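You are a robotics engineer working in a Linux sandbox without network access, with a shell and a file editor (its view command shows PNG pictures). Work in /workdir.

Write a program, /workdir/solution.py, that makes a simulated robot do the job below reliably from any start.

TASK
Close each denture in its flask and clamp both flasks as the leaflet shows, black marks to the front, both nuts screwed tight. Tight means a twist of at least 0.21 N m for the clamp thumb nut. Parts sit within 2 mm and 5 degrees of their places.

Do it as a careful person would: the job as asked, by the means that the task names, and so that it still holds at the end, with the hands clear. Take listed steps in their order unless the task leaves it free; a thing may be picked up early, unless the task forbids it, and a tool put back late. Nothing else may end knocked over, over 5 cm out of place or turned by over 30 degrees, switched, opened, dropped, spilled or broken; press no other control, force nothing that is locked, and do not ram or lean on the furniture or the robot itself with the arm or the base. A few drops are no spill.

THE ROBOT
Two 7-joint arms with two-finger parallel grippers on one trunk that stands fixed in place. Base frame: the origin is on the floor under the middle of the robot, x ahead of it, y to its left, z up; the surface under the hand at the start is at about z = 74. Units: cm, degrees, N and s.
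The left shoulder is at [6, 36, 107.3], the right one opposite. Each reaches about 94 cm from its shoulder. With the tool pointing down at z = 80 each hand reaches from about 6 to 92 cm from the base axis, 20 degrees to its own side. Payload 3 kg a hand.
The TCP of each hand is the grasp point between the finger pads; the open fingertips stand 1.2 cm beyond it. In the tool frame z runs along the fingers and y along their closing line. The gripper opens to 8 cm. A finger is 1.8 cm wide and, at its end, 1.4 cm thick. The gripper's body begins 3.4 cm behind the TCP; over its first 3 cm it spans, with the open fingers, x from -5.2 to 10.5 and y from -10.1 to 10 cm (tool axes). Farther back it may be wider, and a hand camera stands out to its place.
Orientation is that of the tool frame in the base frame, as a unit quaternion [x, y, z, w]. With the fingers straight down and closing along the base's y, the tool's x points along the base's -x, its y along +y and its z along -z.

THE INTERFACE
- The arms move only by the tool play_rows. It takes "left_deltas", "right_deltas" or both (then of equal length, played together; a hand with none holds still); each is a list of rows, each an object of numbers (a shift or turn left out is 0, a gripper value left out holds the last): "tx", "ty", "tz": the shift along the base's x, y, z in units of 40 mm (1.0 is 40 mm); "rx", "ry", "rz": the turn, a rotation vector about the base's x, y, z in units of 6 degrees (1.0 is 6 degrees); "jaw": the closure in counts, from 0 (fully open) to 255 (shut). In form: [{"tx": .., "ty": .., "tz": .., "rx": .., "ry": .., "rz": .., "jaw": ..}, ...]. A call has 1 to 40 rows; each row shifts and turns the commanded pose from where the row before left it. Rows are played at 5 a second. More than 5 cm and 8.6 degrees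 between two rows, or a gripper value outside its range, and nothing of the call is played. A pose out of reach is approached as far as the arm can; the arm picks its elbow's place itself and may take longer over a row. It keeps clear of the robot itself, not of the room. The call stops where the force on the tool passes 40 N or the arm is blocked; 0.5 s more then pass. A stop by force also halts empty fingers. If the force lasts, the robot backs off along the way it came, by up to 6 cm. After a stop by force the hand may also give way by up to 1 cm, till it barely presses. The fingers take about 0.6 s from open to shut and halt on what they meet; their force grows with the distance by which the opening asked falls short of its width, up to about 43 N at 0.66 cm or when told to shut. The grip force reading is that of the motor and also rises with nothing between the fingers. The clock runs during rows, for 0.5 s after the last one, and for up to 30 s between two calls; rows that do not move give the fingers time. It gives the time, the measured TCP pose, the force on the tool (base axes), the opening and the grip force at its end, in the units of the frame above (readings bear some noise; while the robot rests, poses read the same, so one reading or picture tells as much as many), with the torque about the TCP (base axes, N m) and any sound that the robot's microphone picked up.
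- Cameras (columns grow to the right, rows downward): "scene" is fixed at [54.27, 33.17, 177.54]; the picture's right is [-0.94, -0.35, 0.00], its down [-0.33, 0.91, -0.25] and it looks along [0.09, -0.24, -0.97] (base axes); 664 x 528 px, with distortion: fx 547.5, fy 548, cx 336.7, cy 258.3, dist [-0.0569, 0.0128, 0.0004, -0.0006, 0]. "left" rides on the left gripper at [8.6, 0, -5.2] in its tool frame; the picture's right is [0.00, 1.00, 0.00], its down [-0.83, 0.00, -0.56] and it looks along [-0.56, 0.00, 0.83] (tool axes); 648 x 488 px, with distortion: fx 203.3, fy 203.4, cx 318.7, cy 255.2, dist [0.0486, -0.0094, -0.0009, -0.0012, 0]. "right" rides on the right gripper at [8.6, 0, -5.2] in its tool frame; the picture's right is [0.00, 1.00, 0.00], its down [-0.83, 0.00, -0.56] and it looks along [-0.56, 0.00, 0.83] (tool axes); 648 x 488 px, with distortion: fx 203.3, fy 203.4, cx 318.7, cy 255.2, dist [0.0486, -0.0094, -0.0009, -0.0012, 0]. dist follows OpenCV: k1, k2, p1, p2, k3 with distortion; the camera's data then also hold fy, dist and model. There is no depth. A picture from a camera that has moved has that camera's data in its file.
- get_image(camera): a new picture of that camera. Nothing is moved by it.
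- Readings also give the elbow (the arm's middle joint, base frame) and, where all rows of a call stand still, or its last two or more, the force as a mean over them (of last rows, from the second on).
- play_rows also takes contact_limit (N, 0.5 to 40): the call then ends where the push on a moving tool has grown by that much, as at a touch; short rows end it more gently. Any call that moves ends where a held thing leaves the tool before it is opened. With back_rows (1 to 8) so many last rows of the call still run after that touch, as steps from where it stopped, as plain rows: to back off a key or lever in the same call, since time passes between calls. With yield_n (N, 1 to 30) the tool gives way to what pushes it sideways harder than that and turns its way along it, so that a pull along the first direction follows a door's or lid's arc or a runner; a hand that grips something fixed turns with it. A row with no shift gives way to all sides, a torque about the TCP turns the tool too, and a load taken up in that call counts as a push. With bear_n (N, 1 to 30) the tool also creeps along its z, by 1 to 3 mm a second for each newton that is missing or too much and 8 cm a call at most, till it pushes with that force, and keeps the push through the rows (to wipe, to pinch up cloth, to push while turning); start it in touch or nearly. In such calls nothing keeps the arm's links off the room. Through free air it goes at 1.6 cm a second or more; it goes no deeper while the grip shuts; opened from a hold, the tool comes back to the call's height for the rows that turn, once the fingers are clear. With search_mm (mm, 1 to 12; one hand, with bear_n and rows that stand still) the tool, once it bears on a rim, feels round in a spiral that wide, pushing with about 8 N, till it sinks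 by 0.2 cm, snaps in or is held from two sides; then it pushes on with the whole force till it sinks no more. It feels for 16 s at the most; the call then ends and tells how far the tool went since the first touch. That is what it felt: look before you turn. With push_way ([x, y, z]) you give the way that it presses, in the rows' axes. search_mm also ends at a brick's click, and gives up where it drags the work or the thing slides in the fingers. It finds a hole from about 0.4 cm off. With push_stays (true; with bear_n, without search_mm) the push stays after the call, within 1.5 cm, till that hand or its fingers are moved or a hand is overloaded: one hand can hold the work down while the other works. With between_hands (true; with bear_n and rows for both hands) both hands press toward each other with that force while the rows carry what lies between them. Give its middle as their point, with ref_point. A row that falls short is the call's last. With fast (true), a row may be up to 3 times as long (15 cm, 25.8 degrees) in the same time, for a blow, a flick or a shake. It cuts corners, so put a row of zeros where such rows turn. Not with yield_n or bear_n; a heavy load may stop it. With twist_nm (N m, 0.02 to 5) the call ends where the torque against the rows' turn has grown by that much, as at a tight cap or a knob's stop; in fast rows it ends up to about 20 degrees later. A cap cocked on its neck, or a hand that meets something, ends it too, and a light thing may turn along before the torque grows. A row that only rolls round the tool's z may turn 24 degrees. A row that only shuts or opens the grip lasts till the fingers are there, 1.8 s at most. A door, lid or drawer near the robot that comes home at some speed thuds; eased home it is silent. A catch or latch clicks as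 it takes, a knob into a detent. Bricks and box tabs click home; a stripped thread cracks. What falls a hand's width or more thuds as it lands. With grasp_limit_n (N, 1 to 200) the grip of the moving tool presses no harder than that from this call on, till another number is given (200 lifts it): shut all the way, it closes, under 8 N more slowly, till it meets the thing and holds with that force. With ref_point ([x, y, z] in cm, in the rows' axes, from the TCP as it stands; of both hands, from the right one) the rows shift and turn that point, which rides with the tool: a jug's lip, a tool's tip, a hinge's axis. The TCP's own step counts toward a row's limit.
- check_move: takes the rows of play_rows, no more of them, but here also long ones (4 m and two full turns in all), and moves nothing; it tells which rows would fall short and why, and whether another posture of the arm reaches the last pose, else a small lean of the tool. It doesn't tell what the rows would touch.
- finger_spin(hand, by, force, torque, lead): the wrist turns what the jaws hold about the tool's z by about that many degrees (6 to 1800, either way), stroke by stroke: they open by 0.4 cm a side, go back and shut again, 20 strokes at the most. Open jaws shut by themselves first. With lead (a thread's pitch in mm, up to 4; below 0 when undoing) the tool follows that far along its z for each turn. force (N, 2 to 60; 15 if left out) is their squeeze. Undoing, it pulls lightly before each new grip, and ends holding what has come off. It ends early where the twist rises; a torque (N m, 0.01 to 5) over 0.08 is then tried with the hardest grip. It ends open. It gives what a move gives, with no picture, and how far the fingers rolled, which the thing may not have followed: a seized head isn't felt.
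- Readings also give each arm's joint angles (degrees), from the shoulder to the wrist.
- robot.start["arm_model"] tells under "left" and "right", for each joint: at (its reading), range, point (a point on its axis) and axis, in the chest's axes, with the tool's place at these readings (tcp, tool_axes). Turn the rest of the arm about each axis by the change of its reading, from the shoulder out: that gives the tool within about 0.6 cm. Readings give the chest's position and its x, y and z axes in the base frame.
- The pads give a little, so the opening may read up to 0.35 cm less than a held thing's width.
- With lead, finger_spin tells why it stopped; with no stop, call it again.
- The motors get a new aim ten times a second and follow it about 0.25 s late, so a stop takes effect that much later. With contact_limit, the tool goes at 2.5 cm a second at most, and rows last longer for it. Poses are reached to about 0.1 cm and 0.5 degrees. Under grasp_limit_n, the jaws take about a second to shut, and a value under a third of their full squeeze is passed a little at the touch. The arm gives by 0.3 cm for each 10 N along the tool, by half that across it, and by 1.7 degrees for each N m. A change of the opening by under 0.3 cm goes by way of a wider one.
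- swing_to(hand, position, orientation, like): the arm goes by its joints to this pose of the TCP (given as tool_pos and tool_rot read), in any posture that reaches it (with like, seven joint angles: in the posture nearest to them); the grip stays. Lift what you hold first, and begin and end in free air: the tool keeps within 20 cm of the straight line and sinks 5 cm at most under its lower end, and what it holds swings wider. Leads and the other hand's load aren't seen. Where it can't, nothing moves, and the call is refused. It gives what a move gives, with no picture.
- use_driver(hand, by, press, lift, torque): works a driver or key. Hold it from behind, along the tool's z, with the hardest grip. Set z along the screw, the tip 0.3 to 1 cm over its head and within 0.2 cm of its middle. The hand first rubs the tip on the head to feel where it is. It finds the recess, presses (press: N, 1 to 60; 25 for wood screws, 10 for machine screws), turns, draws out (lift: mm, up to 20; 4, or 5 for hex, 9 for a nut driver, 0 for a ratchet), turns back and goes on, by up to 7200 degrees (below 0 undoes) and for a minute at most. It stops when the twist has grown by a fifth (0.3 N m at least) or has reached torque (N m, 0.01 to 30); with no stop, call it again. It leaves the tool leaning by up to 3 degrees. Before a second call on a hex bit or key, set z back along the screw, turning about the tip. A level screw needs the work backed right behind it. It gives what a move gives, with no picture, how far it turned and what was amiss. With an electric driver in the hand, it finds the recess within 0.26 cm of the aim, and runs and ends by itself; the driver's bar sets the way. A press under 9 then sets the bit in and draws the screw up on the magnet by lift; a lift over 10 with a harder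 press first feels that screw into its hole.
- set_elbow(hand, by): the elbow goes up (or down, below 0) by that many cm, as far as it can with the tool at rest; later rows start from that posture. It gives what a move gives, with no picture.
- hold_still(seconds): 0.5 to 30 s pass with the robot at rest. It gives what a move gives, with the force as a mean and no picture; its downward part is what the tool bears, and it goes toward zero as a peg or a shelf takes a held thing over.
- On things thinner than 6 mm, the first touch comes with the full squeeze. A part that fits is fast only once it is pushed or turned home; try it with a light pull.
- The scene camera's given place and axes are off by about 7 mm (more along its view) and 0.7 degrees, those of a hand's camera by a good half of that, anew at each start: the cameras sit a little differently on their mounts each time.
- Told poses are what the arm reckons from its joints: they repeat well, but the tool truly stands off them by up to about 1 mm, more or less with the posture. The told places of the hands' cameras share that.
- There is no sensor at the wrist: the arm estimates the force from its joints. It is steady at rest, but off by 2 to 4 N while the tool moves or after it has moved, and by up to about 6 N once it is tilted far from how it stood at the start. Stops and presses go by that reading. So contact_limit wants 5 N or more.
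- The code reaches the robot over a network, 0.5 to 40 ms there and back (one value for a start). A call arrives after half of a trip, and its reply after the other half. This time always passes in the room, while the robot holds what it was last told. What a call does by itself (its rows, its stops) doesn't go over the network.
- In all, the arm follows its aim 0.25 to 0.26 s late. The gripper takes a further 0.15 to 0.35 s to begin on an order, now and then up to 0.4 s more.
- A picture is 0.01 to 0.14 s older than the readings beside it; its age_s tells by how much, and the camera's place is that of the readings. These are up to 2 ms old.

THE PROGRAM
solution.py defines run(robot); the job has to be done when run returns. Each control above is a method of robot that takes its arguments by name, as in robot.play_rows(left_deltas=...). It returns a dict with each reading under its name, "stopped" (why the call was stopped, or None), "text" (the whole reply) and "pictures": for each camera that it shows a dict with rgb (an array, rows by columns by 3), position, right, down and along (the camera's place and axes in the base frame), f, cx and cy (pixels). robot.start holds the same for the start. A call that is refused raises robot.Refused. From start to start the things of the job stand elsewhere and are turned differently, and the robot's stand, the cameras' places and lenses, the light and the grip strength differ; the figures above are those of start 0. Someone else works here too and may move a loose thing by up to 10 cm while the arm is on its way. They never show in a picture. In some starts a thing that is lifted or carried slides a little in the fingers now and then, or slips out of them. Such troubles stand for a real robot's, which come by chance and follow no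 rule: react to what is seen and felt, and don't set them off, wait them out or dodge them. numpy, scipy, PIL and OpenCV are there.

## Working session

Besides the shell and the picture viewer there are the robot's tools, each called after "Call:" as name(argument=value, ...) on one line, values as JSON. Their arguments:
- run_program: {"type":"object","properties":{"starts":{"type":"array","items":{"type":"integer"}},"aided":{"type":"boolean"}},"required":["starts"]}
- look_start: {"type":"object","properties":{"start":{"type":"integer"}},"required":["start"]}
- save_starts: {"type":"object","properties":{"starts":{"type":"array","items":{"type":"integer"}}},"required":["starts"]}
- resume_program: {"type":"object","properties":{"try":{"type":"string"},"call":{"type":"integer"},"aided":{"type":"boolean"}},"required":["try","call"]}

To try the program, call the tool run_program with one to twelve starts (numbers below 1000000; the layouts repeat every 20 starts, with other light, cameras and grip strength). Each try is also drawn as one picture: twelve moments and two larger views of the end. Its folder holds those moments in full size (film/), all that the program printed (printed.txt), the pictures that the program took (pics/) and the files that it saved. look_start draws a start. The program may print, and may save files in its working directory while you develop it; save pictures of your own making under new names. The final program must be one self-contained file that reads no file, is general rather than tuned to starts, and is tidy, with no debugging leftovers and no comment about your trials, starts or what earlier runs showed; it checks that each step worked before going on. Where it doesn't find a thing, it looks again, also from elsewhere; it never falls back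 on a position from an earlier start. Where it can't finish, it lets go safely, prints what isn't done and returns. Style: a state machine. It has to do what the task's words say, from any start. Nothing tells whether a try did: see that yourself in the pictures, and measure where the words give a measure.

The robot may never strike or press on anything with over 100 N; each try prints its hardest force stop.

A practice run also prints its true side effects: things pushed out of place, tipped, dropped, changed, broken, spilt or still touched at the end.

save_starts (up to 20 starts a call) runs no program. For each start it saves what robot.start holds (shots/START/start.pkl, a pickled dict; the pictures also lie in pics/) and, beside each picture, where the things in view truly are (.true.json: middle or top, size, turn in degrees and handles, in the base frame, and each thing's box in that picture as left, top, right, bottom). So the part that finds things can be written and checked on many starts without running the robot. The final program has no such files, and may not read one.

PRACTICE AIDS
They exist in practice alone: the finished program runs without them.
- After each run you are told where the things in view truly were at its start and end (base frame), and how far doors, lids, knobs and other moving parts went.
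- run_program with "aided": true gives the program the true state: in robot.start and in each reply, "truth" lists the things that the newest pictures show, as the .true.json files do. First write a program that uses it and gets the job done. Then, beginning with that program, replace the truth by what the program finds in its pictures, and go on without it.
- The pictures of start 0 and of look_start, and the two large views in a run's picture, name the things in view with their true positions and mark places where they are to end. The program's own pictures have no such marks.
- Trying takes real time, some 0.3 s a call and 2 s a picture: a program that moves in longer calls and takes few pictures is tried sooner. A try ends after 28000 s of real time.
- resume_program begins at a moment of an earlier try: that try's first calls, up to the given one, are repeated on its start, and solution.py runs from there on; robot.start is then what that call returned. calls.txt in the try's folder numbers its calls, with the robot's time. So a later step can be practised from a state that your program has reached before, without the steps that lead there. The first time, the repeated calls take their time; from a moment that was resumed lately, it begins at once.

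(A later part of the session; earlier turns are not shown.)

```bash
cd /workdir && cat src/b_vision.py src/c_scene.py
```

```text
# ------------------------------------------------------------------------------------------ vision

FLAT = np.array([1.5, 1.5, 0.02, 0.2, 0.2, 15])       # how far a fit may stray, in the thing's axes
STANDING = np.array([1.5, 1.5, 0.15, 0.3, 0.3, 15])
LEANING = np.array([1.5, 1.5, 0.08, 1.5, 1.5, 15])
LOOSE = np.array([1.5, 1.5, 0.5, 12, 12, 15])
HELD = np.array([0.5, 0.15, 0.12, 1, 4, 1])
MOUNT = np.array([0.5, 0.5, 0.5, 0.5, 0.5, 0.5])
SHAPE_ERROR = 0.1
CELL = 0.2


@dataclass(eq=False)
class Camera:
    """A hand camera: how it sits off its told place, and the colour that it gives the grey board."""
    pose: np.ndarray = field(default_factory=pose)
    grey: np.ndarray = None


class View:
    """One picture of a hand camera."""

    def __init__(self, picture, camera, tool, opening):
        self.picture, self.camera = picture, camera
        self.told = pose(picture["position"], np.array([picture[key] for key in ("right", "down", "along")]).T)
        self.image = cv2.GaussianBlur(picture["rgb"].astype(np.float32), (0, 0), 0.7)
        self.free = np.zeros(self.image.shape[:2], np.uint8)
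        self.free[4:int(self.project(carry(tool, (2.4, 0, -2.9)))[1]), 4:-4] = 1
        for side in (-1, 1):
            for low, high in (((-1.2, -0.1, -1.4), (1.2, 1.9, 1.5)), ((-1.4, 0.3, -3.2), (1.4, 3.6, -0.8))):
                box = (corners(low, high) + [0, opening / 2, 0]) * [1, side, 1]
                cv2.fillConvexPoly(self.free, cv2.convexHull(self.project(carry(tool, box)).astype(np.int32)), 0)
        if camera.grey is None:
            pixels = self.project(grid((58, -22), (84, 22), BOARD_Z, 1.0))
            camera.grey = np.median(self.sample(pixels)[self.shows(pixels)], axis=0)
        self.image /= camera.grey

    @property
    def pose(self):
        return self.told @ self.camera.pose

    def pixels(self, points):
        """Pixels of points in the camera's frame; far outside the picture for those it can't see."""
        k1, k2, p1, p2, k3 = self.picture["dist"]
        depth = np.maximum(points[..., 2], 1e-3)
        x, y = np.clip(points[..., 0] / depth, -2, 2), np.clip(points[..., 1] / depth, -1.6, 1.6)
        r = x * x + y * y
        gain = 1 + r * (k1 + r * (k2 + r * k3))
        u = x * gain + 2 * p1 * x * y + p2 * (r + 2 * x * x)
        v = y * gain + 2 * p2 * x * y + p1 * (r + 2 * y * y)
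        return np.stack([u * self.picture["f"] + self.picture["cx"], v * self.picture["fy"] + self.picture["cy"]], -1)

    def project(self, points):
        return self.pixels(within(self.pose, points))

    def sample(self, pixels, image=None, mode=cv2.INTER_CUBIC):
        image = self.image if image is None else image
        table = pixels.astype(np.float32).reshape(len(pixels), -1, 2)
        return cv2.remap(image, table, None, mode).reshape(pixels.shape[:-1] + image.shape[2:])

    def shows(self, pixels):
        return self.sample(pixels, self.free, cv2.INTER_NEAREST) > 0

    def sees(self, points, others):
        """Which points are in the picture and hidden neither by the hand nor by other things."""
        seen = self.shows(self.project(points))
        for thing in others:
            start = within(thing.pose, points)
            way = unit(within(thing.pose, self.pose[:3, 3]) - start) + 1e-9
            for low, high in thing.shape.boxes:
                a, b = (low - [0.1, 0.1, 0] - start) / way, (high + [0.1, 0.1, 0] - start) / way
                seen &= np.maximum(a, b).min(axis=1) < np.maximum(np.minimum(a, b).max(axis=1), 0.4)
        return seen


def grid(low, high, z, step):
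    x, y = np.meshgrid(np.arange(low[0], high[0], step), np.arange(low[1], high[1], step))
    return np.stack([x, y, np.full_like(x, z)], axis=-1)


class Match:
    """The edges of a thing, each paired with the nearest clear edge of a picture."""

    def __init__(self, thing, view, scene, width):
        self.thing, self.view = thing, view
        named = thing.shape.edges(within(thing.pose, view.pose[:3, 3]))
        rows = np.vstack(list(named.values()))
        names = np.repeat(list(named), [len(line) for line in named.values()])
        seen = view.sees(carry(thing.pose, rows[:, :3]), [other for other in scene if other is not thing])
        self.points, self.names = rows[seen, :3], names[seen]
        self.usable = len(self.points) >= 8
        if not self.usable:
            return
        pixels = view.project(carry(thing.pose, self.points))
        along = unit(view.project(carry(thing.pose, self.points + 0.01 * rows[seen, 3:])) - pixels)
        self.normals = along[:, ::-1] * [1, -1]
        steps = np.arange(-width - 1.5, width + 1.51, 0.5)
        line = pixels[:, None] + self.normals[:, None] * steps[:, None]
        colours = sum(view.sample(line + along[:, None] * k) for k in (-1, 0, 1)) / 3
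        slope = np.linalg.norm((colours[:, 4:] - colours[:, :-4]) @ thing.shape.channels, axis=2)
        slope /= np.sqrt(colours.mean(axis=(1, 2)).clip(0.2))[:, None]
        peak = (slope[:, 1:-1] >= slope[:, :-2]) & (slope[:, 1:-1] > slope[:, 2:])
        merit = peak * np.minimum(slope[:, 1:-1], np.sqrt(0.3 * slope[:, 1:-1])) * np.exp(-(steps[3:-3] / width) ** 2)
        best, row = merit.argmax(axis=1), np.arange(len(merit))
        a, b, c = slope[row, best], slope[row, best + 1], slope[row, best + 2]
        self.misses = steps[best + 3] + np.clip(0.25 * (a - c) / np.minimum(a - 2 * b + c, -1e-6), -0.25, 0.25)
        self.targets = pixels + self.normals * self.misses[:, None]
        self.weights = np.clip((b - 0.06) / 0.14, 0, 1) * peak[row, best]
        blur = 1 + (SHAPE_ERROR * view.picture["f"] / np.linalg.norm(view.pose[:3, 3] - thing.middle)) ** 2
        self.trust = self.weights * np.where(self.names == "foot", 0.3, 1) / blur    # shadows blur a foot

    def linearised(self):
        """Misses in pixels, and how they change with the thing's pose and with the camera's."""
        frame = inverse(self.view.pose) @ self.thing.pose
        points = carry(frame, self.points)
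        misses = np.sum((self.view.pixels(points) - self.targets) * self.normals, axis=1)
        depth = points[:, 2:]
        slope = np.c_[self.normals, -np.sum(self.normals * points[:, :2] / depth, axis=1)]
        slope *= self.view.picture["f"] / depth
        own = slope @ frame[:3, :3]
        return (misses, np.c_[own, np.radians(np.cross(self.points, own))],
                -np.c_[slope, np.radians(np.cross(points, slope))])


def matches(thing, views, scene, width):
    return [match for match in (Match(thing, view, scene, width) for view in views) if match.usable]


def best_views(thing, views, count=6):
    """The views that show a thing largest."""
    showing = [view for view in views if view.shows(view.project(carry(thing.pose, thing.shape.rim[:, :3]))).mean() > 0.3]
    return sorted(showing, key=lambda view: np.linalg.norm(view.pose[:3, 3] - thing.middle))[:count]


def fit(slack, views, scene=(), widths=(6, 4, 3, 2, 2), count=6):
    """Move things and cameras (the keys of slack) till the things' edges lie on those of the pictures."""
    slots = {item: slice(6 * i, 6 * i + 6) for i, item in enumerate(slack)}
    starts = {item: pose() if isinstance(item, Camera) else item.pose for item in slack}
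    chosen = {item: best_views(item, views, count) for item in slack if isinstance(item, Thing)}
    stiffness = np.concatenate(list(slack.values())) ** -2.0
    for width in widths:
        pairs = [match for thing in chosen for match in matches(thing, chosen[thing], scene, width)]
        for scale in (width / 2, max(width / 5, 0.5)):
            normal = np.diag(stiffness)
            pull = stiffness * np.concatenate([offset(starts[item], item.pose) for item in slack])
            for match in pairs:
                misses, by_thing, by_camera = match.linearised()
                rows = np.zeros((len(misses), len(pull)))
                rows[:, slots[match.thing]] = by_thing
                if match.view.camera in slots:
                    rows[:, slots[match.view.camera]] = by_camera
                weighted = rows.T * match.trust / (1 + (misses / scale) ** 2)
                normal += weighted @ rows
                pull += weighted @ misses
            step = -np.linalg.solve(normal, pull)
            for item, slot in slots.items():
                item.pose = item.pose @ pose(step[slot][:3], step[slot][3:])


def support(thing, views, scene=(), count=6):
    """The share of a thing's visible edges that the pictures bear out, by name and in all."""
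    pairs = matches(thing, best_views(thing, views, count), scene, 2.5)
    if not pairs:
        return {"all": 0.0}
    names = np.concatenate([match.names for match in pairs])
    good = np.concatenate([match.weights * np.exp(-(match.misses / 1.1) ** 4) for match in pairs])
    return {"all": good.mean(), **{name: good[names == name].mean() for name in set(names)}}


def likeness(colours, name):
    """How well colours (1 is the board's grey) go with a name, from 0 to 1."""
    red, green, blue = np.moveaxis(colours / (colours.mean(axis=-1, keepdims=True) + 0.1), -1, 0)
    value = {"blue": (blue - red) / 0.4 * (blue > 1.1 * green),
             "yellow": (np.minimum(red, green) - blue) / 0.4,
             "red": (red - green - np.maximum(green - blue, 0)) / 0.4,
             "dark": (0.95 - colours.max(axis=-1)) / 0.3}
    return np.clip(value.get(name, np.ones_like(red)), 0, 1)


class Overhead:
    """Views laid together as if seen from straight above, sharp for what lies at a chosen height."""

    def __init__(self, views, low, high):
        self.views, self.low, self.high, self.layers = views, np.array(low), np.array(high), {}

    def layer(self, z):
        """Edge directions (as complex numbers of twice their angle) and colours at a height."""
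        z = round(z * 2.5) / 2.5
        if z not in self.layers:
            points = grid(self.low, self.high, z, CELL).astype(np.float32)
            edges, colours, total = 0, 0, 1e-9
            for view in self.views:
                pixels = view.project(points)
                weight = view.shows(pixels) * (20 / np.linalg.norm(points - view.pose[:3, 3], axis=2)) ** 4
                colour = view.sample(pixels, mode=cv2.INTER_LINEAR)
                slope = cv2.Sobel(colour, -1, 1, 0) + 1j * cv2.Sobel(colour, -1, 0, 1)
                square = np.sum(slope ** 2, axis=2)
                edges = edges + weight * square / (np.abs(square) + 0.8)
                colours, total = colours + weight[..., None] * colour, total + weight
            self.layers[z] = edges / total, colours / total[..., None]
        return self.layers[z]

    def candidates(self, shape, colour, foot_z, count=12):
        """The level poses at which a shape's outline and colour show best, with their scores."""
        flat = shape is DENTURE
        edges, colours = self.layer(foot_z + (0.3 if flat else shape.height))
        paint = likeness(colours, colour).astype(np.float32)
        loop = np.vstack([shape.outline, *shape.lines.values()]) if flat else shape.outline
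        reach = int(np.linalg.norm(shape.half) / CELL) + 3
        yaws = np.arange(0, max(shape.symmetry, 1), min(10, 35 / shape.half[0]))
        best, best_yaw = np.zeros(paint.shape), np.zeros(paint.shape)
        for yaw in yaws:
            turn = level(0, 0, 0, yaw)
            cells = np.rint(carry(turn, loop[:, :3])[:, :2] / CELL).astype(np.int32) + reach
            kernel = np.zeros((2 * reach + 1,) * 2, complex)
            np.add.at(kernel, (cells[:, 1], cells[:, 0]), -(carry(turn, loop[:, 3:]) @ [1, 1j, 0]) ** 2 / len(loop))
            score = sum(cv2.filter2D(part(edges).astype(np.float32), -1, cv2.GaussianBlur(part(kernel).copy(), (0, 0), 0.8))
                        for part in (np.real, np.imag))
            if colour:
                inside = cv2.fillConvexPoly(np.zeros(kernel.shape, np.float32), cv2.convexHull(cells), 1)
                score *= cv2.filter2D(paint, -1, inside / inside.sum())
            best_yaw[score > best] = yaw
            best = np.maximum(best, score)
        found = []
        while len(found) < count and best.max() > 0.05:
            row, column = np.unravel_index(best.argmax(), best.shape)
            x, y = self.low + CELL * np.array([column, row])
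            found.append((best[row, column], level(x, y, foot_z, best_yaw[row, column])))
            cv2.circle(best, (int(column), int(row)), int(1.5 * shape.half[1] / CELL), 0, -1)
        return found


# ------------------------------------------------------------------------------------------- scene

WORK_LOW, WORK_HIGH = (46, -48), (100, 50)
PAINT = {"blue": "blue", "yellow": "yellow", "brass": "", "silver": "", "pink": "red", "red": "red", "black": "dark"}
SURE = 0.5


def tone(thing, points, views, scene):
    """The typical colour at some points of a thing, glare aside; None if they show nowhere."""
    points = carry(thing.pose, points)
    seen = [view.sample(view.project(points))[view.sees(points, scene)] for view in best_views(thing, views)]
    return np.percentile(np.vstack(seen), 35, axis=0) if sum(map(len, seen)) else None


def right_colour(part, views, scene):
    shape = part.shape
    if shape.mark_z:
        spots = corners((-3.9, -1.4, shape.height), (3.9, 1.4, shape.height))
    elif shape is DENTURE:
        spots = corners((-0.4, 0.8, 0.3), (0.4, 1.5, 0.3))
    else:
        spots = inset(shape.outline, 0.25, shape.height - 0.3)[:, :3]
    colour = tone(part, spots, views, scene)
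    if colour is None:
        return False
    if shape.mark_z:
        return (colour[2] < 0.7 * colour[0]) == (part.colour == "brass") and likeness(colour, "blue") < 0.5
    if shape is DENTURE and (colour[1] > 0.52 * colour[0]) != (part.colour == "pink"):
        return False
    return colour.max() < 1.15 if shape is NUT else likeness(colour, PAINT[part.colour]) > 0.5


def flask_shape(part, views, scene):
    """Whether what lies at a flask part's pose is a bottom, a ring or a cover."""
    def shows(shape, line, yaw=0):
        probe = Thing("", shape, pose=part.pose @ level(0, 0, part.shape.height - shape.height, yaw))
        return support(probe, views, scene).get(line, 0) > 0.4
    if shows(BOTTOM, "cavity") or shows(BOTTOM, "cavity", 180):
        return BOTTOM
    return RING if shows(RING, "inner") or shows(BOTTOM, "inner") else COVER


def front_evidence(thing, views, scene):
    """Above 0 if the pictures put the thing's front on its -y side, below 0 if on the other."""
    line = {BOTTOM: "cavity", BASE: "arrow"}.get(thing.shape)
    if line:
        ahead, reverse = (support(Thing("", thing.shape, pose=thing.pose @ level(0, 0, 0, yaw)), views, scene)
                          for yaw in (0, 180))
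        return 10 * (ahead.get(line, 0) - reverse.get(line, 0))
    total = 0.0
    for view, side in itertools.product(views, (-1, 1)):
        wall = carry(thing.pose, [[[x, side * thing.shape.half[1], thing.shape.mark_z + z]
                                   for x in (-0.5, 0, 0.5, -2.3, -1.9, -1.5, 1.5, 1.9, 2.3)]
                                  for z in (-0.25, 0, 0.25)])
        pixels = view.project(wall)
        along, up = unit(pixels[1, 2] - pixels[1, 0]), pixels[2, 1] - pixels[0, 1]
        height = abs(along[0] * up[1] - along[1] * up[0])
        if height > 0.8 and side * within(thing.pose, view.pose[:3, 3])[1] > 4 and view.sees(wall[1], scene).all():
            middle, *beside = view.sample(pixels)[..., 0].reshape(3, 3, 3).mean(axis=2).T
            darkness = (0.87 - np.min(middle / np.mean(beside, axis=0))) / 0.2
            total -= side * min(height - 0.5, 2) * np.clip(darkness, -0.7 * min(np.mean(beside), 1), 1.5)
    return total


class Scene:
    """Where the board, the clamp base and the parts are, as far as the pictures have shown."""

    def __init__(self):
        self.board = Thing("parts board", BOARD)
        self.base = Thing("clamp base", BASE, "blue")
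        self.parts = [Thing(f"{colour} {name}", shape, colour) for colour, name, shape in (
            ("brass", "flask bottom", BOTTOM), ("pink", "denture", DENTURE), ("brass", "flask ring", RING),
            ("brass", "flask cover", COVER), ("silver", "flask bottom", BOTTOM), ("red", "denture", DENTURE),
            ("silver", "flask ring", RING), ("silver", "flask cover", COVER), ("blue", "press bar", BAR),
            ("yellow", "spring", SPRING), ("yellow", "spring", SPRING), ("black", "nut", NUT), ("black", "nut", NUT))]
        self.aside = np.zeros(3)    # how far the base has been pushed from its place

    @property
    def home(self):
        return shifted(self.base.pose, -self.aside)

    def clamp(self):
        return [self.base] + [part for part in self.parts if part.placed]

    def known(self, but=None):
        return [thing for thing in (self.base, *self.parts) if thing.pose is not None and thing is not but]

    def loose(self):
        return [part for part in self.parts if not part.placed]

    def pegs(self):
        return [Thing("peg", PEG, pose=self.board.pose @ pose(place)) for place in PEG_PLACES]

    def seat_height(self, part):
        """The height of a part's foot over the base's when all is clamped."""
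        stack = [other.shape for other in self.parts[:self.parts.index(part)] if other.shape.mark_z or other.shape is BAR]
        return BASE.height + sum(shape.height for shape in stack) + {DENTURE: -0.4, NUT: SPRING.height}.get(part.shape, 0)

    def seats(self, part):
        """The poses at which a part may be put into the clamp."""
        base, z = self.home, POST_TOP - THREAD_START if part.shape is NUT else self.seat_height(part)
        if part.shape.symmetry:
            return [base @ level(0, 0, z, yaw) for yaw in ((0, 180) if part.shape is BAR else (0,))]
        used = [within(base, other.middle)[0] for other in self.known(part) if other.placed and other.shape is part.shape]
        return [base @ pose((x, 0, z)) for x in (-POST_X, POST_X) if all(abs(x - other) > 2 for other in used)]

    def move_base(self, where):
        """Give the base a new pose, and take along what is on it."""
        for part in self.parts:
            if part.placed:
                part.pose = where @ inverse(self.base.pose) @ part.pose
        self.base.pose = where

    def inside_board(self, points):
        """How far points lie inside the board's edge."""
        return np.min(BOARD.half - np.abs(within(self.board.pose, points)[..., :2]), axis=-1)

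    def ground(self, points, margin=0.0):
        return np.where(self.inside_board(points) > -margin, BOARD_Z, TABLE_Z)

    def taken(self, point, but):
        """Whether a known thing stands at a point."""
        return any(np.all(np.abs(within(thing.pose, point)[:2]) < thing.shape.half + 0.3) for thing in self.known(but))

    def rests(self, shape, guess):
        """The ways a part can lie at about a pose: flat, or leaning on the board's edge; with their slack."""
        flat = level(*guess[:2, 3], self.ground(guess[:3, 3], 0.5), heading(guess[:3, 0]))
        depth = self.inside_board(flat[:3, 3])
        depths = self.inside_board(carry(flat, shape.outline[:, :3]))
        ways = [(flat, FLAT)]
        if depth < 0.5 and depths.max() > -0.2 and depths.min() < -1.5:
            inward = unit(np.array([self.inside_board(flat[:3, 3] + 0.01 * axis) - depth for axis in np.eye(3)]))
            slope = (BOARD_Z - TABLE_Z) / -depths.min()
            lean = pose(turn=np.cross(inward, UP) * np.degrees(np.arcsin(slope)))
            ways.append((pose((*flat[:2, 3], BOARD_Z + slope * depth), (lean @ flat)[:3, :3]), LEANING))
        return ways

    def refine(self, part, views, widths=(6, 4, 3, 2, 2)):
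        """Fit a loose part, at rest on the ground unless the pictures say otherwise; gives how sure that is."""
        scene, start = self.known(part), part.pose
        fit({part: LOOSE}, views, scene, widths)
        tries = [(support(part, views, scene)["all"] - 0.1, part.pose)]
        for guess, slack in self.rests(part.shape, part.pose) + self.rests(part.shape, start):
            part.pose = guess
            fit({part: slack}, views, scene, widths)
            tries.append((support(part, views, scene)["all"], part.pose))
        score, part.pose = max(tries, key=lambda item: item[0])
        return score if score > SURE else 0.0

    def recognise(self, part, views):
        """Whether what lies at a part's pose has its colour and, among flask parts, its build."""
        scene = self.known(part)
        return right_colour(part, views, scene) and (not part.shape.mark_z or flask_shape(part, views, scene) is part.shape)

    def orient(self, thing, views):
        """Turn a thing's frame so that its front is where the pictures so far put it."""
        if thing.shape.mark_z or thing is self.base:
            thing.front += front_evidence(thing, views, self.known(thing))
            if thing.front < 0:
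                thing.pose, thing.front = thing.pose @ level(0, 0, 0, 180), -thing.front

    def find(self, part, overhead):
        """Search views for a part; its pose is None afterward if it isn't there."""
        part.pose, part.front = None, 0.0
        guesses = [guess for z in (BOARD_Z, TABLE_Z)
                   for guess in overhead.candidates(part.shape, PAINT[part.colour], z)
                   if not self.taken(guess[1][:3, 3], part)]
        tried, best = [], (0.0, None)
        for _, guess in sorted(guesses, key=lambda item: -item[0]):
            if len(tried) < 8 and all(np.linalg.norm(guess[:2, 3] - other) > 1.5 for other in tried):
                tried.append(guess[:2, 3])
                part.pose = guess
                if part.shape is BOTTOM:
                    fit({part: LOOSE}, overhead.views, self.known(part))
                    part.front = 0.0
                    self.orient(part, overhead.views)
                score = self.refine(part, overhead.views)
                if score > best[0] and self.recognise(part, overhead.views):
                    best = score, part.pose
                if best[0] > SURE + 0.15:
                    break
        part.pose = best[1]
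        if part.pose is not None:
            self.orient(part, overhead.views)
        return part.pose is not None

    def find_clamp(self, views):
        """Find base and board, and with the base how the cameras sit on their mounts."""
        cameras = {view.camera: MOUNT for view in views}
        fit({self.base: FLAT, **cameras}, views, widths=(12, 10, 8, 6, 4, 3, 2, 2), count=20)
        if support(self.base, views)["all"] < SURE:
            return False
        self.orient(self.base, views)
        outlines = Overhead(views, WORK_LOW, WORK_HIGH).candidates(BOARD, "", TABLE_Z)
        for _, guess in outlines[:1]:
            self.board.pose = guess @ level(0, 0, 0, 0 if guess[:3, 0] @ self.base.pose[:3, 0] > 0 else 180)
            fit({self.board: FLAT}, views, [self.base], count=20)
        return bool(outlines)

    def find_parts(self, views):
        """Search for all loose parts anew; gives those that weren't found."""
        overhead = Overhead(views, WORK_LOW, WORK_HIGH)
        for part in self.loose():
            part.pose = None
        return [part for part in sorted(self.loose(), key=lambda part: -part.shape.half[0]) if not self.find(part, overhead)]

    def measure_base(self, views, height):
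        """Fit the base anew, true to the pictures at some height over its foot; gives how sure that is."""
        probe, others = Thing("", BASE, pose=self.base.pose), self.known(self.base)
        fit({probe: STANDING}, views, others, (10, 6, 4, 3, 2, 2))
        score = support(probe, views, others)["all"]
        if score > SURE:
            self.move_base(level(*carry(probe.pose, height * UP)[:2], BOARD_Z, heading(probe.pose[:3, 0])))
        return score
```

```bash
cd /workdir && cat src/d_plan.py
```

```text
# ---------------------------------------------------------------------------------------- planning

DOWN = pose(turn=(0, 180, 0))
UPPER_ARM, FOREARM, WRIST_REACH = 32.7, 39.3, 71.75
WRIST_BACK, WRIST_ASIDE = 20.0, 8.8
HAND_BOXES = [((-2.4, -10.3, -6.0), (2.4, 10.3, -3.4)), ((-3.0, -10.3, -16.0), (3.0, 10.3, -6.0)),  # body
              ((-5.3, -1.8, -8.5), (-3.0, 1.8, -4.3)),                                              # plug
              ((6.8, -1.3, -7.1), (10.6, 1.3, -3.4)), ((3.0, -0.4, -10.0), (8.6, 0.4, -7.4))]       # camera, stalk
CLUTTER_Z = 77.6    # the tray and the shirts beyond the board's ends
CARRY_Z = 81.0      # a held part passes over the others
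CLEAR_Z = 96.0      # the fingertips pass over the posts
STALK_ROLL = 7.0    # takes the camera's stalk past a post
GRASP_SHIFT = 0.4   # toward the camera: lets a post pass midway between it and the hand


def attitude(yaw=0.0, pitch=0.0, roll=0.0):
    """A tool pose at the origin; pitch lowers the camera, roll lifts a finger."""
    return pose(turn=Rotation.from_euler("ZXY", [yaw, roll, -pitch], degrees=True).as_matrix()) @ DOWN


# Tool poses about the fingertip edge that pulls along +x, with opening and lean: both fingers shut, or the far one.
HOOKS = [(attitude(0, -lean) @ pose((0.9, 0, -1.2)), 0.0, lean) for lean in (0, 15, 25, 32, 38, 44, 50)]
HOOKS += [(attitude(90 * side, 0, lean * side) @ pose((0, -4 * side, -1.2)), 8.0, lean)
          for lean in (0, 4, 8, 12) for side in (1, -1)]
# The same for one finger that pushes the base's end, with the hand leaning back from the post.
PUSH_OPENING = 4.0
PUSHERS = [attitude(0, 11) @ pose((0.9, side * (PUSH_OPENING / 2 + 0.7), -1.2)) for side in (1, -1)]


def tip_drop(pitch):
    """How far the lowest edge of a fingertip lies under the TCP."""
    return 1.2 * np.cos(np.radians(pitch)) + 0.9 * abs(np.sin(np.radians(pitch)))


def squared(hold, shape):
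    """A part's pose in the tool frame, once the fingers have centred and squared it."""
    middle = carry(hold, UP * shape.height / 2) * [1, 0, 1]
    y, z = np.array([0, np.sign(hold[1, 1]) if shape.symmetry else 1, 0]), unit(hold[:3, 2] * [1, 0, 1])
    return pose(middle - z * shape.height / 2, np.c_[np.cross(y, z), y, z])


def hand_boxes(opening):
    inner = opening / 2
    finger = np.array([((-0.9, inner, -1.0), (0.9, inner + 1.4, 1.2)), ((-1.1, inner + 0.2, -3.4), (1.1, inner + 2.7, -1.0))])
    return np.concatenate([finger, finger * [1, -1, 1], HAND_BOXES])


def box_distances(points, boxes):
    """Distance of each point from the nearest of some boxes."""
    outside = np.abs(points[:, None] - boxes.mean(axis=1)) - np.abs(boxes[:, 1] - boxes[:, 0]) / 2
    return np.sqrt(np.sum(np.maximum(outside, 0) ** 2, axis=2).min(axis=1))


class Obstacles:
    """Things as they stand now, as a cloud of balls."""

    def __init__(self, things):
        self.things = list(things)
        self.points = np.vstack([carry(thing.pose, thing.shape.balls[:, :3]) for thing in self.things])
        self.radii = np.concatenate([thing.shape.balls[:, 3] for thing in self.things])
        self.owners = np.repeat(np.arange(len(self.things)), [len(thing.shape.balls) for thing in self.things])

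    def nearer(self, distances, margin):
        return {self.things[i] for i in np.unique(self.owners[distances - self.radii < margin])}

    def near_part(self, shape, where, margin):
        return self.nearer(box_distances(within(where, self.points), np.array(shape.boxes)), margin)


class ArmModel:
    """Reach and bulk of one arm."""

    def __init__(self, hand, start):
        self.side = SIDE[hand]
        self.shoulder = np.add(start["chest position"], start["arm_model"][hand]["point"][0])

    def wrist(self, tools):
        """The wrist joint's place, and the way from it to the tool's axis."""
        axis, span = tools[..., :3, 2], tools[..., :3, 3] - self.shoulder
        aside = unit(span - np.sum(span * axis, axis=-1, keepdims=True) * axis)
        return tools[..., :3, 3] - WRIST_BACK * axis - WRIST_ASIDE * aside, aside

    def twist(self, tools):
        """The last joint's angle from the middle of its range."""
        x, y, _ = np.einsum("...i,...ij->j...", self.wrist(tools)[1], tools[..., :3, :3])
        return wrapped(heading((-x, -y)) + 45 * self.side)

    def stretch(self, tools):
        return np.linalg.norm(self.wrist(tools)[0] - self.shoulder, axis=-1)

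    def reaches(self, tools, spare=0.0):
        return (self.stretch(tools) < WRIST_REACH - spare) & (np.abs(self.twist(tools)) < 156 - 10 * spare)

    def strain(self, tools):
        """A cost for coming near the ends of reach and twist."""
        stretch, twist = self.stretch(tools), np.abs(self.twist(tools))
        return np.maximum(stretch - 69, 0) + 6 * np.maximum(stretch - 71.2, 0) + np.maximum(twist - 135, 0) / 5 + twist / 200

    def reachable(self, tool):
        """A pose, drawn toward the shoulder if the arm is too short for it."""
        return shifted(tool, max(self.stretch(tool) - WRIST_REACH, 0) * 1.2 * unit((self.shoulder - tool[:3, 3]) * [1, 1, 0]))

    def route(self, start, goal, step=3.5, turn=7.0):
        """Poses from one to another, turning the way round that the last joint allows."""
        ends = []
        for tool in (start, goal):
            lean = unit(np.cross(-UP, tool[:3, 2])) * (180 - tilt(tool))
            yaw = heading(-(pose(turn=-lean) @ tool)[:3, 0])
            middle = heading(tool[:3, 3] - self.shoulder) - 45 * self.side + self.twist(tool)
            ends.append(np.r_[tool[:3, 3], lean, wrapped(yaw, middle)])
        change = ends[1] - ends[0]
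        count = int(max(np.linalg.norm(change[:3]) / step, np.linalg.norm(change[3:]) / turn)) + 1
        return [pose(state[:3], state[3:6]) @ attitude(state[6]) for state in np.linspace(*ends, count + 1)]

    def limbs(self, tool):
        """Wrist and forearm as rods (end, end, radius), with the elbow up."""
        wrist, aside = self.wrist(tool)
        length = min(np.linalg.norm(wrist - self.shoulder), WRIST_REACH)
        way = unit(wrist - self.shoulder)
        ahead = (length ** 2 + UPPER_ARM ** 2 - FOREARM ** 2) / (2 * length)
        elbow = self.shoulder + ahead * way + np.sqrt(max(UPPER_ARM ** 2 - ahead ** 2, 0)) * unit(UP - way[2] * way)
        back, inner = unit(elbow - wrist), self.side * np.cross(tool[:3, 2], aside)
        return [(carry(tool, (0, 0, -14.5)), carry(tool, (0, 0, -23)), 4.5), (carry(tool, (0, 0, -20)), wrist, 5.0),
                (wrist, wrist + 8.5 * inner, 5.5), (wrist + 8.5 * inner, wrist + 20 * back + 4 * inner, 5.0),
                (wrist + 18 * back, elbow, 6.0)]

    def hits(self, tool, opening, obstacles, margin):
        """The things that hand or arm would come too near."""
        points = obstacles.points
        distances = box_distances(within(tool, points), hand_boxes(opening))
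        for a, b, radius in self.limbs(tool):
            share = np.clip((points - a) @ (b - a) / np.sum((b - a) ** 2), 0, 1)
            distances = np.minimum(distances, np.linalg.norm(points - a - share[:, None] * (b - a), axis=1) - radius)
        return obstacles.nearer(distances, margin)


@dataclass
class Plan:
    """A way to move a thing: a grasp, or a stroke of a fingertip that ends at a second tool pose."""
    cost: float
    part: Thing
    arm: ArmModel
    tool: np.ndarray
    opening: float
    end: np.ndarray = None
    blockers: set = frozenset()
    trail: list = ()          # the poses through which a stroke takes the thing
    direct: bool = False      # the same grasp can take the part to its seat

    def among(self, plans):
        return any(plan.arm is self.arm and np.abs(plan.tool - self.tool).max() < 0.12 for plan in plans)


def grips_on(shape):
    """Tool poses in a part's frame, each with its cost and opening."""
    width = 2 * shape.half[1]
    if shape.symmetry:
        turns, rolls = (0, 180), (0, 4, -4) + ((9, -9) if shape.height > 1.5 else ())
        shifts = (GRASP_SHIFT,) + tuple(s * side for s in (1.6, 2.8, 4.4, 5.8) if s < shape.half[0] - 1.5 for side in (1, -1))
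        asides = (0, (7.2 - width) / 2, (width - 7.2) / 2)
    else:
        turns, rolls, shifts, asides = range(0, 360, 10), (0,), (0, -0.45, -0.9), (0,)
    if shape is DENTURE:
        shifts = (0.1,)
    for turn, pitch, roll in itertools.product(turns, (0, 12, -12, -22, -30, -38, -45), rolls):
        rise = shape.half[1] * np.tan(np.radians(abs(roll)))
        height = min(shape.tip_z, max(shape.height - 0.9 - 2 * rise, 0.1)) + tip_drop(pitch) + rise * (1 + 2.2 / shape.half[1])
        for shift, aside in itertools.product(shifts, asides):
            if not shape.symmetry and shift < -0.5 and pitch > -35:
                continue
            sunk = 0 if shape.symmetry else min(-shift / 2, shape.tip_z - 0.15)
            grip = level(0, 0, height - sunk, turn) @ pose((-shift, aside, 0)) @ attitude(0, pitch, roll)
            cost = abs(pitch) / 5 + 2 * abs(roll) / shape.height + 6 * abs(shift - shifts[0]) / shape.half[0] + 6 * bool(aside)
            yield cost, grip, 8.0 if aside else min(width + 1.6, 8.0)
            if not aside:
                yield cost + 2, grip, width + 0.7
            if not aside and not roll and not pitch:
                for bite in (0.55, 0.12):
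                    yield cost + 6 / bite, shifted(grip, (shape.height - bite + 1.2 - height) * UP), width + 1.2


class Planner:
    """Finds grasps, pulls, parking places, placing poses and ways that the arms can take without collision."""

    def __init__(self, scene, arms):
        self.scene, self.arms = scene, arms
        self.grips = {shape: [np.array(column) for column in zip(*grips_on(shape))]
                      for shape in {part.shape for part in scene.parts}}
        self.refused = []
        self.lane = []      # poses between which the base is to slide

    def obstacles(self, part):
        return Obstacles(self.scene.known(part) + self.scene.pegs())

    def clamp_at(self, shift):
        return [Thing(thing.name, thing.shape, pose=shifted(thing.pose, shift)) for thing in self.scene.clamp()]

    def obstacles_at_turn(self, part):
        """All things but a part, once the base is in its place and the parts before that one are on it."""
        scene = self.scene
        earlier = scene.parts[:scene.parts.index(part)]
        clamp = self.clamp_at(-scene.aside)
        clamp += [Thing(thing.name, thing.shape, pose=scene.seats(thing)[0])
                  for thing in earlier if thing.shape.symmetry and not thing.placed]
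        return Obstacles(clamp + [thing for thing in scene.loose() if thing not in (*earlier, part)] + scene.pegs())

    def clears_ground(self, tool, opening):
        boxes = hand_boxes(opening)
        own = (boxes[:, :1] + corners((0, 0, 0), (1, 1, 1)) * np.diff(boxes, axis=1)).reshape(-1, 3)
        points = carry(tool, own)
        beyond = np.abs(within(self.scene.board.pose, points)[:, 0]) > BOARD.half[0] + 3
        ground = np.where(beyond, CLUTTER_Z, self.scene.ground(points, 0.3))
        return np.all(points[:, 2] > ground + np.where(own[:, 2] > -2, 0.03, 0.4))

    def way(self, arm, goal):
        """Poses over the hand and over a goal, at the lowest level at which hand and load can cross."""
        obstacles = None if self.scene.board.pose is None else self.obstacles(arm.held)
        for z in np.arange(CARRY_Z if obstacles else CLEAR_Z, CLEAR_Z + 5, 1.5):
            ends = [arm.reachable(raised(tool, max(z, tool[2, 3]))) for tool in (arm.tool, goal)]
            if not obstacles or not any(arm.hits(tool, arm.opening, obstacles, 1.0)
                                        or arm.held and obstacles.near_part(arm.held.shape, tool @ arm.hold, 1.0)
                                        for tool in arm.route(*ends, step=1.5, turn=5)):
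                break
        return ends

    def entry(self, part, seat, tool):
        """For a tool pose at a seat, the poses on the way in: in front of the clamp, then over the seat."""
        height = within(self.scene.base.pose, seat[:3, 3])[2]
        over = shifted(tool, UP * (POST_TOP + 0.7 - height if part.shape in (BAR, SPRING, NUT) else 1.9))
        return shifted(over, -(2 * part.shape.half[1] + 1.5) * self.scene.base.pose[:3, 1]), over

    def placing(self, arm, part, hold, obstacles, spare=0.0):
        """The best way to bring a part, held in some way, to a seat: (cost, seat, pose at which it is let go)."""
        shape = part.shape
        if shape is NUT and tilt(DOWN @ hold) > 5:
            return None
        rolls = (0, 4, STALK_ROLL) if shape.mark_z or shape is DENTURE else (0,)
        turns = (0,) if shape.symmetry else range(0, 360, 30)
        leans = [pose((0, 0, shape.half[1] * np.sin(np.radians(roll))), (roll, 0, turn)) for roll in rolls for turn in turns]
        seats, goals = map(np.array, zip(*[(seat, seat @ lean) for seat in self.scene.seats(part) for lean in leans]))
        tools = goals @ inverse(hold)
        costs = np.resize(rolls, len(tools)) + arm.strain(tools) + arm.stretch(tools) / 20
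        stack = {thing for thing in obstacles.things
                 if thing.shape.mark_z and np.linalg.norm((thing.pose - self.scene.home)[:2, 3]) < 1}
        for i in sorted(np.flatnonzero(arm.reaches(tools, spare)), key=costs.__getitem__):
            front, over = self.entry(part, seats[i], tools[i])
            if not any(arm.hits(tool, 2 * shape.half[1] + 1.2, obstacles, 0.05 + spare / 2) - stack
                       for tool in (tools[i], *np.linspace(over, front, 6))):
                return costs[i], seats[i], goals[i]
        return None

    def grasp(self, part, where, obstacles, movable=(), direct=None, spare=0.0):
        """The best grasp on a part at a pose; direct asks for (True) or prefers (False) one that can also place it."""
        oddities, grips, openings = self.grips[part.shape]
        tools, options = where @ grips, []
        for arm in self.arms:
            costs = oddities + arm.strain(tools) + 20 * (direct is False) * (oddities > 2)
            usable = arm.reaches(tools, spare) & ((oddities <= 2) | (not direct))
            options += [(Plan(costs[i], part, arm, tools[i], openings[i]), oddities[i]) for i in np.flatnonzero(usable)]
        best, later = None, None if direct is None else self.obstacles_at_turn(part)
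        for plan, oddity in sorted(options, key=lambda option: option[0].cost):
            if best and plan.cost >= best.cost:
                break
            if plan.among(self.refused) or not self.clears_ground(plan.tool, plan.opening):
                continue
            plan.blockers = plan.arm.hits(plan.tool, plan.opening, obstacles, 0.3 + spare)
            if not plan.blockers <= set(movable):
                continue
            plan.cost += 100 * len(plan.blockers)
            if direct is not None and oddity <= 2:
                placing = self.placing(plan.arm, part, inverse(plan.tool) @ where, later, 0.2)
                plan.cost += placing[0] if placing else 20
                plan.direct = bool(placing)
            if (plan.direct or not direct) and (best is None or plan.cost < best.cost):
                best = plan
        return best

    def pull(self, part, obstacles, movable):
        """The best way to hook a fingertip behind a part and draw it to where it can be grasped."""
        options = []
        for (catch, gap, way), length in itertools.product(self.catches(part), (3, 5, 8)):
            trail = self.trail(part, catch, direction(way), length)
            swept = set().union(*(obstacles.near_part(part.shape, where, 0.1) for where in trail[::-2]))
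            if not swept <= set(movable):
                continue
            hook = part.pose @ level(*catch, way - heading(part.pose[:3, 0]))
            draw = (length + 0.3) * direction(way) + (carry(trail[-1], catch)[2] - hook[2, 3]) * UP
            for arm, (turned, opening, lean) in itertools.product(self.arms, HOOKS):
                tool = hook @ pose((-gap - 0.5 * np.tan(np.radians(lean)), 0, 0)) @ turned
                if arm.reaches(tool) and arm.reaches(shifted(tool, draw)):
                    cost = 40 + length + lean / 5 + arm.strain(tool)
                    options.append(Plan(cost, part, arm, tool, opening, shifted(tool, draw), swept, trail))
        best, outcomes = None, {}
        for plan in sorted(options, key=lambda option: option.cost + 100 * len(option.blockers)):
            if best and plan.cost + 100 * len(plan.blockers) >= best.cost:
                break
            tools = (plan.tool, plan.end, (plan.tool + plan.end) / 2)
            if plan.among(self.refused) or not all(self.clears_ground(tool, plan.opening) for tool in tools):
                continue
            plan.blockers = plan.blockers.union(*(plan.arm.hits(tool, plan.opening, obstacles, 0.3) for tool in tools))
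            if not plan.blockers <= set(movable):
                continue
            if id(plan.trail) not in outcomes:
                outcomes[id(plan.trail)] = self.grasp(part, plan.trail[-1], obstacles, movable, spare=0.5)
            outcome = outcomes[id(plan.trail)]
            if outcome:
                plan.cost += outcome.cost + 100 * len(plan.blockers - outcome.blockers)
                if best is None or plan.cost < best.cost:
                    best = plan
        return best

    @staticmethod
    def catches(part):
        """Points of a part to pull at, its pins and its far wall, each with the finger's gap and a heading."""
        shape = part.shape
        for x, way in itertools.product((-PIN_X, PIN_X), range(105, 256, 15)) if shape.mark_z else ():
            yield np.array([x, 0, shape.height + 0.12]), PIN_R + 0.3, way
        for end, side in itertools.product((-1, 1), (-1, 1)) if shape.symmetry == 180 else ():
            if side * part.pose[0, 1] > 0.3:
                yield np.array([end * (shape.half[0] - 2), side * shape.half[1], 0.3]), 0.4, heading(-side * part.pose[:3, 1])

    def trail(self, part, catch, way, length):
        """The poses through which a part swings when a point near its end is drawn along a way."""
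        point, yaw, poses = carry(part.pose, catch), heading(part.pose[:3, 0]), []
        for _ in range(length):
            pivot = point - 1.65 * catch[0] * direction(yaw)
            point = point + way
            yaw = heading(np.sign(catch[0]) * (point - pivot))
            poses.append(self.scene.rests(part.shape, level(*point, yaw) @ pose(-catch))[-1][0])
        return poses

    def free_spots(self, arm, waiting, margin):
        """Poses on the board at which the held part can be set down: near ones with room round them first."""
        shape, board, now = arm.held.shape, self.scene.board.pose, self.obstacles(arm.held)
        limit = BOARD.half - (max(shape.half[0] - 1, 2.2), 2.2)
        spots = carry(board, grid(-limit, limit + 0.1, BOARD.height, 1.6).reshape(-1, 3))
        room = np.linalg.norm(spots[:, None, :2] - now.points[:, :2], axis=2).min(axis=1) - shape.half[1]
        spots, room = spots[room > margin], room[room > margin]
        costs = np.linalg.norm(spots - arm.tool[:3, 3], axis=1) / 5 - np.minimum(room, 5)
        costs += sum(2 * np.maximum(16 - np.linalg.norm(other.middle - spots, axis=1), 0) for other in waiting)
        places = np.tile([level(0, 0, 0, yaw) for yaw in range(0, 360, 30)], (len(spots), 1, 1))
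        places[:, :3, 3] = np.repeat(spots, 12, axis=0)
        tools = places @ inverse(arm.hold)
        costs = np.repeat(costs, 12) + arm.strain(tools) + np.abs(arm.twist(tools) - arm.twist(arm.tool)) / 60
        for i in sorted(np.flatnonzero(arm.reaches(tools, 0.5)), key=costs.__getitem__):
            if not (self.in_lane(shape, places[i], self.lane, 4) or now.near_part(shape, places[i], margin)
                    or arm.hits(tools[i], 2 * shape.half[1] + 1.2, now, 0.5)) and self.clears_ground(tools[i], 8.0):
                yield places[i]

    def parking(self, arm, waiting):
        """Where to set the held part down: away from waiting parts and, if possible, ready to go to its seat."""
        part, later, fallbacks, tried = arm.held, self.obstacles_at_turn(arm.held), [], set()
        for where in itertools.chain(self.free_spots(arm, waiting, 1.2), self.free_spots(arm, waiting, 0.6)):
            key = (where if part.shape.symmetry else where[:, 3]).tobytes()
            if key not in tried:
                tried.add(key)
                if self.grasp(part, where, later, direct=True, spare=0.5):
                    return where
                if len(fallbacks) < 30 and (plan := self.grasp(part, where, later, self.scene.loose(), spare=0.3)):
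                    fallbacks.append((plan.cost, where))
        return min(fallbacks, key=lambda fallback: fallback[0], default=(0, None))[1]

    @staticmethod
    def in_lane(shape, where, lane, run_up):
        """Whether a part lies where the base slides between some poses, or within a run-up of that."""
        if not lane:
            return False
        along, across, _ = within(lane[0], carry(where, shape.outline[:, :3])).T
        stops = [within(lane[0], stop[:3, 3])[0] for stop in lane]
        beyond = np.maximum(min(stops) - along, along - max(stops)) - BASE.half[0]
        return np.any((beyond < run_up) & (np.abs(across) < BASE.half[1] + 0.2 * run_up))

    def slides(self, lengths):
        """Plans to push the base along itself by one of some lengths, the best first."""
        base, plans = self.scene.base, []
        clamp, around = Obstacles(self.scene.clamp()), Obstacles(self.scene.loose() + self.scene.pegs())
        for length, arm, pusher in itertools.product(lengths, self.arms, PUSHERS):
            ahead = base.pose @ level(0, 0, 0, 180 * (length < 0))
            tool, touch, end = (ahead @ pose((x - BASE.half[0], 0, 1)) @ pusher for x in (-0.5, 0, abs(length) + 0.9))
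            if arm.reaches(tool) and arm.reaches(end) and not arm.hits(shifted(touch, UP), PUSH_OPENING, clamp, 0.2):
                lane = [base.pose, base.pose @ pose((length, 0, 0))]
                blockers = {thing for thing in around.things if self.in_lane(thing.shape, thing.pose, lane, 1.5)}
                blockers |= arm.hits(tool, PUSH_OPENING, around, 0.3)
                cost = 15 + abs(length) + arm.strain(end) + 8 * len(blockers)
                plans.append(Plan(cost, base, arm, tool, PUSH_OPENING, end, blockers, lane))
        return sorted((plan for plan in plans if not plan.among(self.refused)), key=lambda plan: plan.cost)

    def stranded(self, parts):
        """Those of some parts that can't be grasped where they lie once the clamp is being filled."""
        return [part for part in parts if not self.grasp(part, part.pose, self.obstacles_at_turn(part), self.scene.loose())]

    def taking(self, part, obstacles, movable, direct=None):
        return self.grasp(part, part.pose, obstacles, movable, direct) or self.pull(part, obstacles, movable)

    def first_move(self, part, movable, direct=None):
        """The plan to begin with to get at a part: its own, or that for a part in its way."""
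        movable, obstacles = movable - {part}, self.obstacles(part)
        while (plan := self.taking(part, obstacles, movable, direct)) and plan.blockers:
            blocker = min(plan.blockers, key=self.scene.parts.index)
            if first := self.first_move(blocker, movable):
                return first
            movable = movable - {blocker}
        return plan

    def first_slide(self, slides):
        """The plan to begin with to slide the base in one of some ways: the push, or that for a part in its lane."""
        scene, loose = self.scene, self.scene.loose()
        for slide in slides:
            moves = [self.first_move(part, set(loose)) for part in loose if part in slide.blockers]
            if slide.blockers <= set(loose) and all(moves):
                self.lane = [scene.base.pose, scene.home, slide.trail[-1]]
                return moves[0] if moves else slide
        return None

    def first_fetch(self, part):
        """The plan to begin with to get at a stranded part, with the base slid aside if that is easier."""
        scene, loose = self.scene, set(self.scene.loose()) - {part}
        along, others = scene.base.pose[:3, 0], [*loose, *scene.pegs()]
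        unhindered, here = (self.taking(part, Obstacles(others + clamp), loose) for clamp in ([], scene.clamp()))
        least, worthwhile = here.cost if here else np.inf, []
        for slide in self.slides(np.arange(-21, 22, 3) - scene.aside @ along) if unhindered else ():
            if part in slide.blockers or slide.cost + unhindered.cost >= least:
                continue
            shift = (slide.trail[-1] - scene.base.pose)[:3, 3]
            plan = self.taking(part, Obstacles(others + self.clamp_at(shift - 0.8 * along) + self.clamp_at(shift + 0.8 * along)), loose)
            if plan and slide.cost + plan.cost < least:
                least, worthwhile = slide.cost + plan.cost, [slide] + worthwhile
        return self.first_slide(worthwhile) or self.first_move(part, loose)
```

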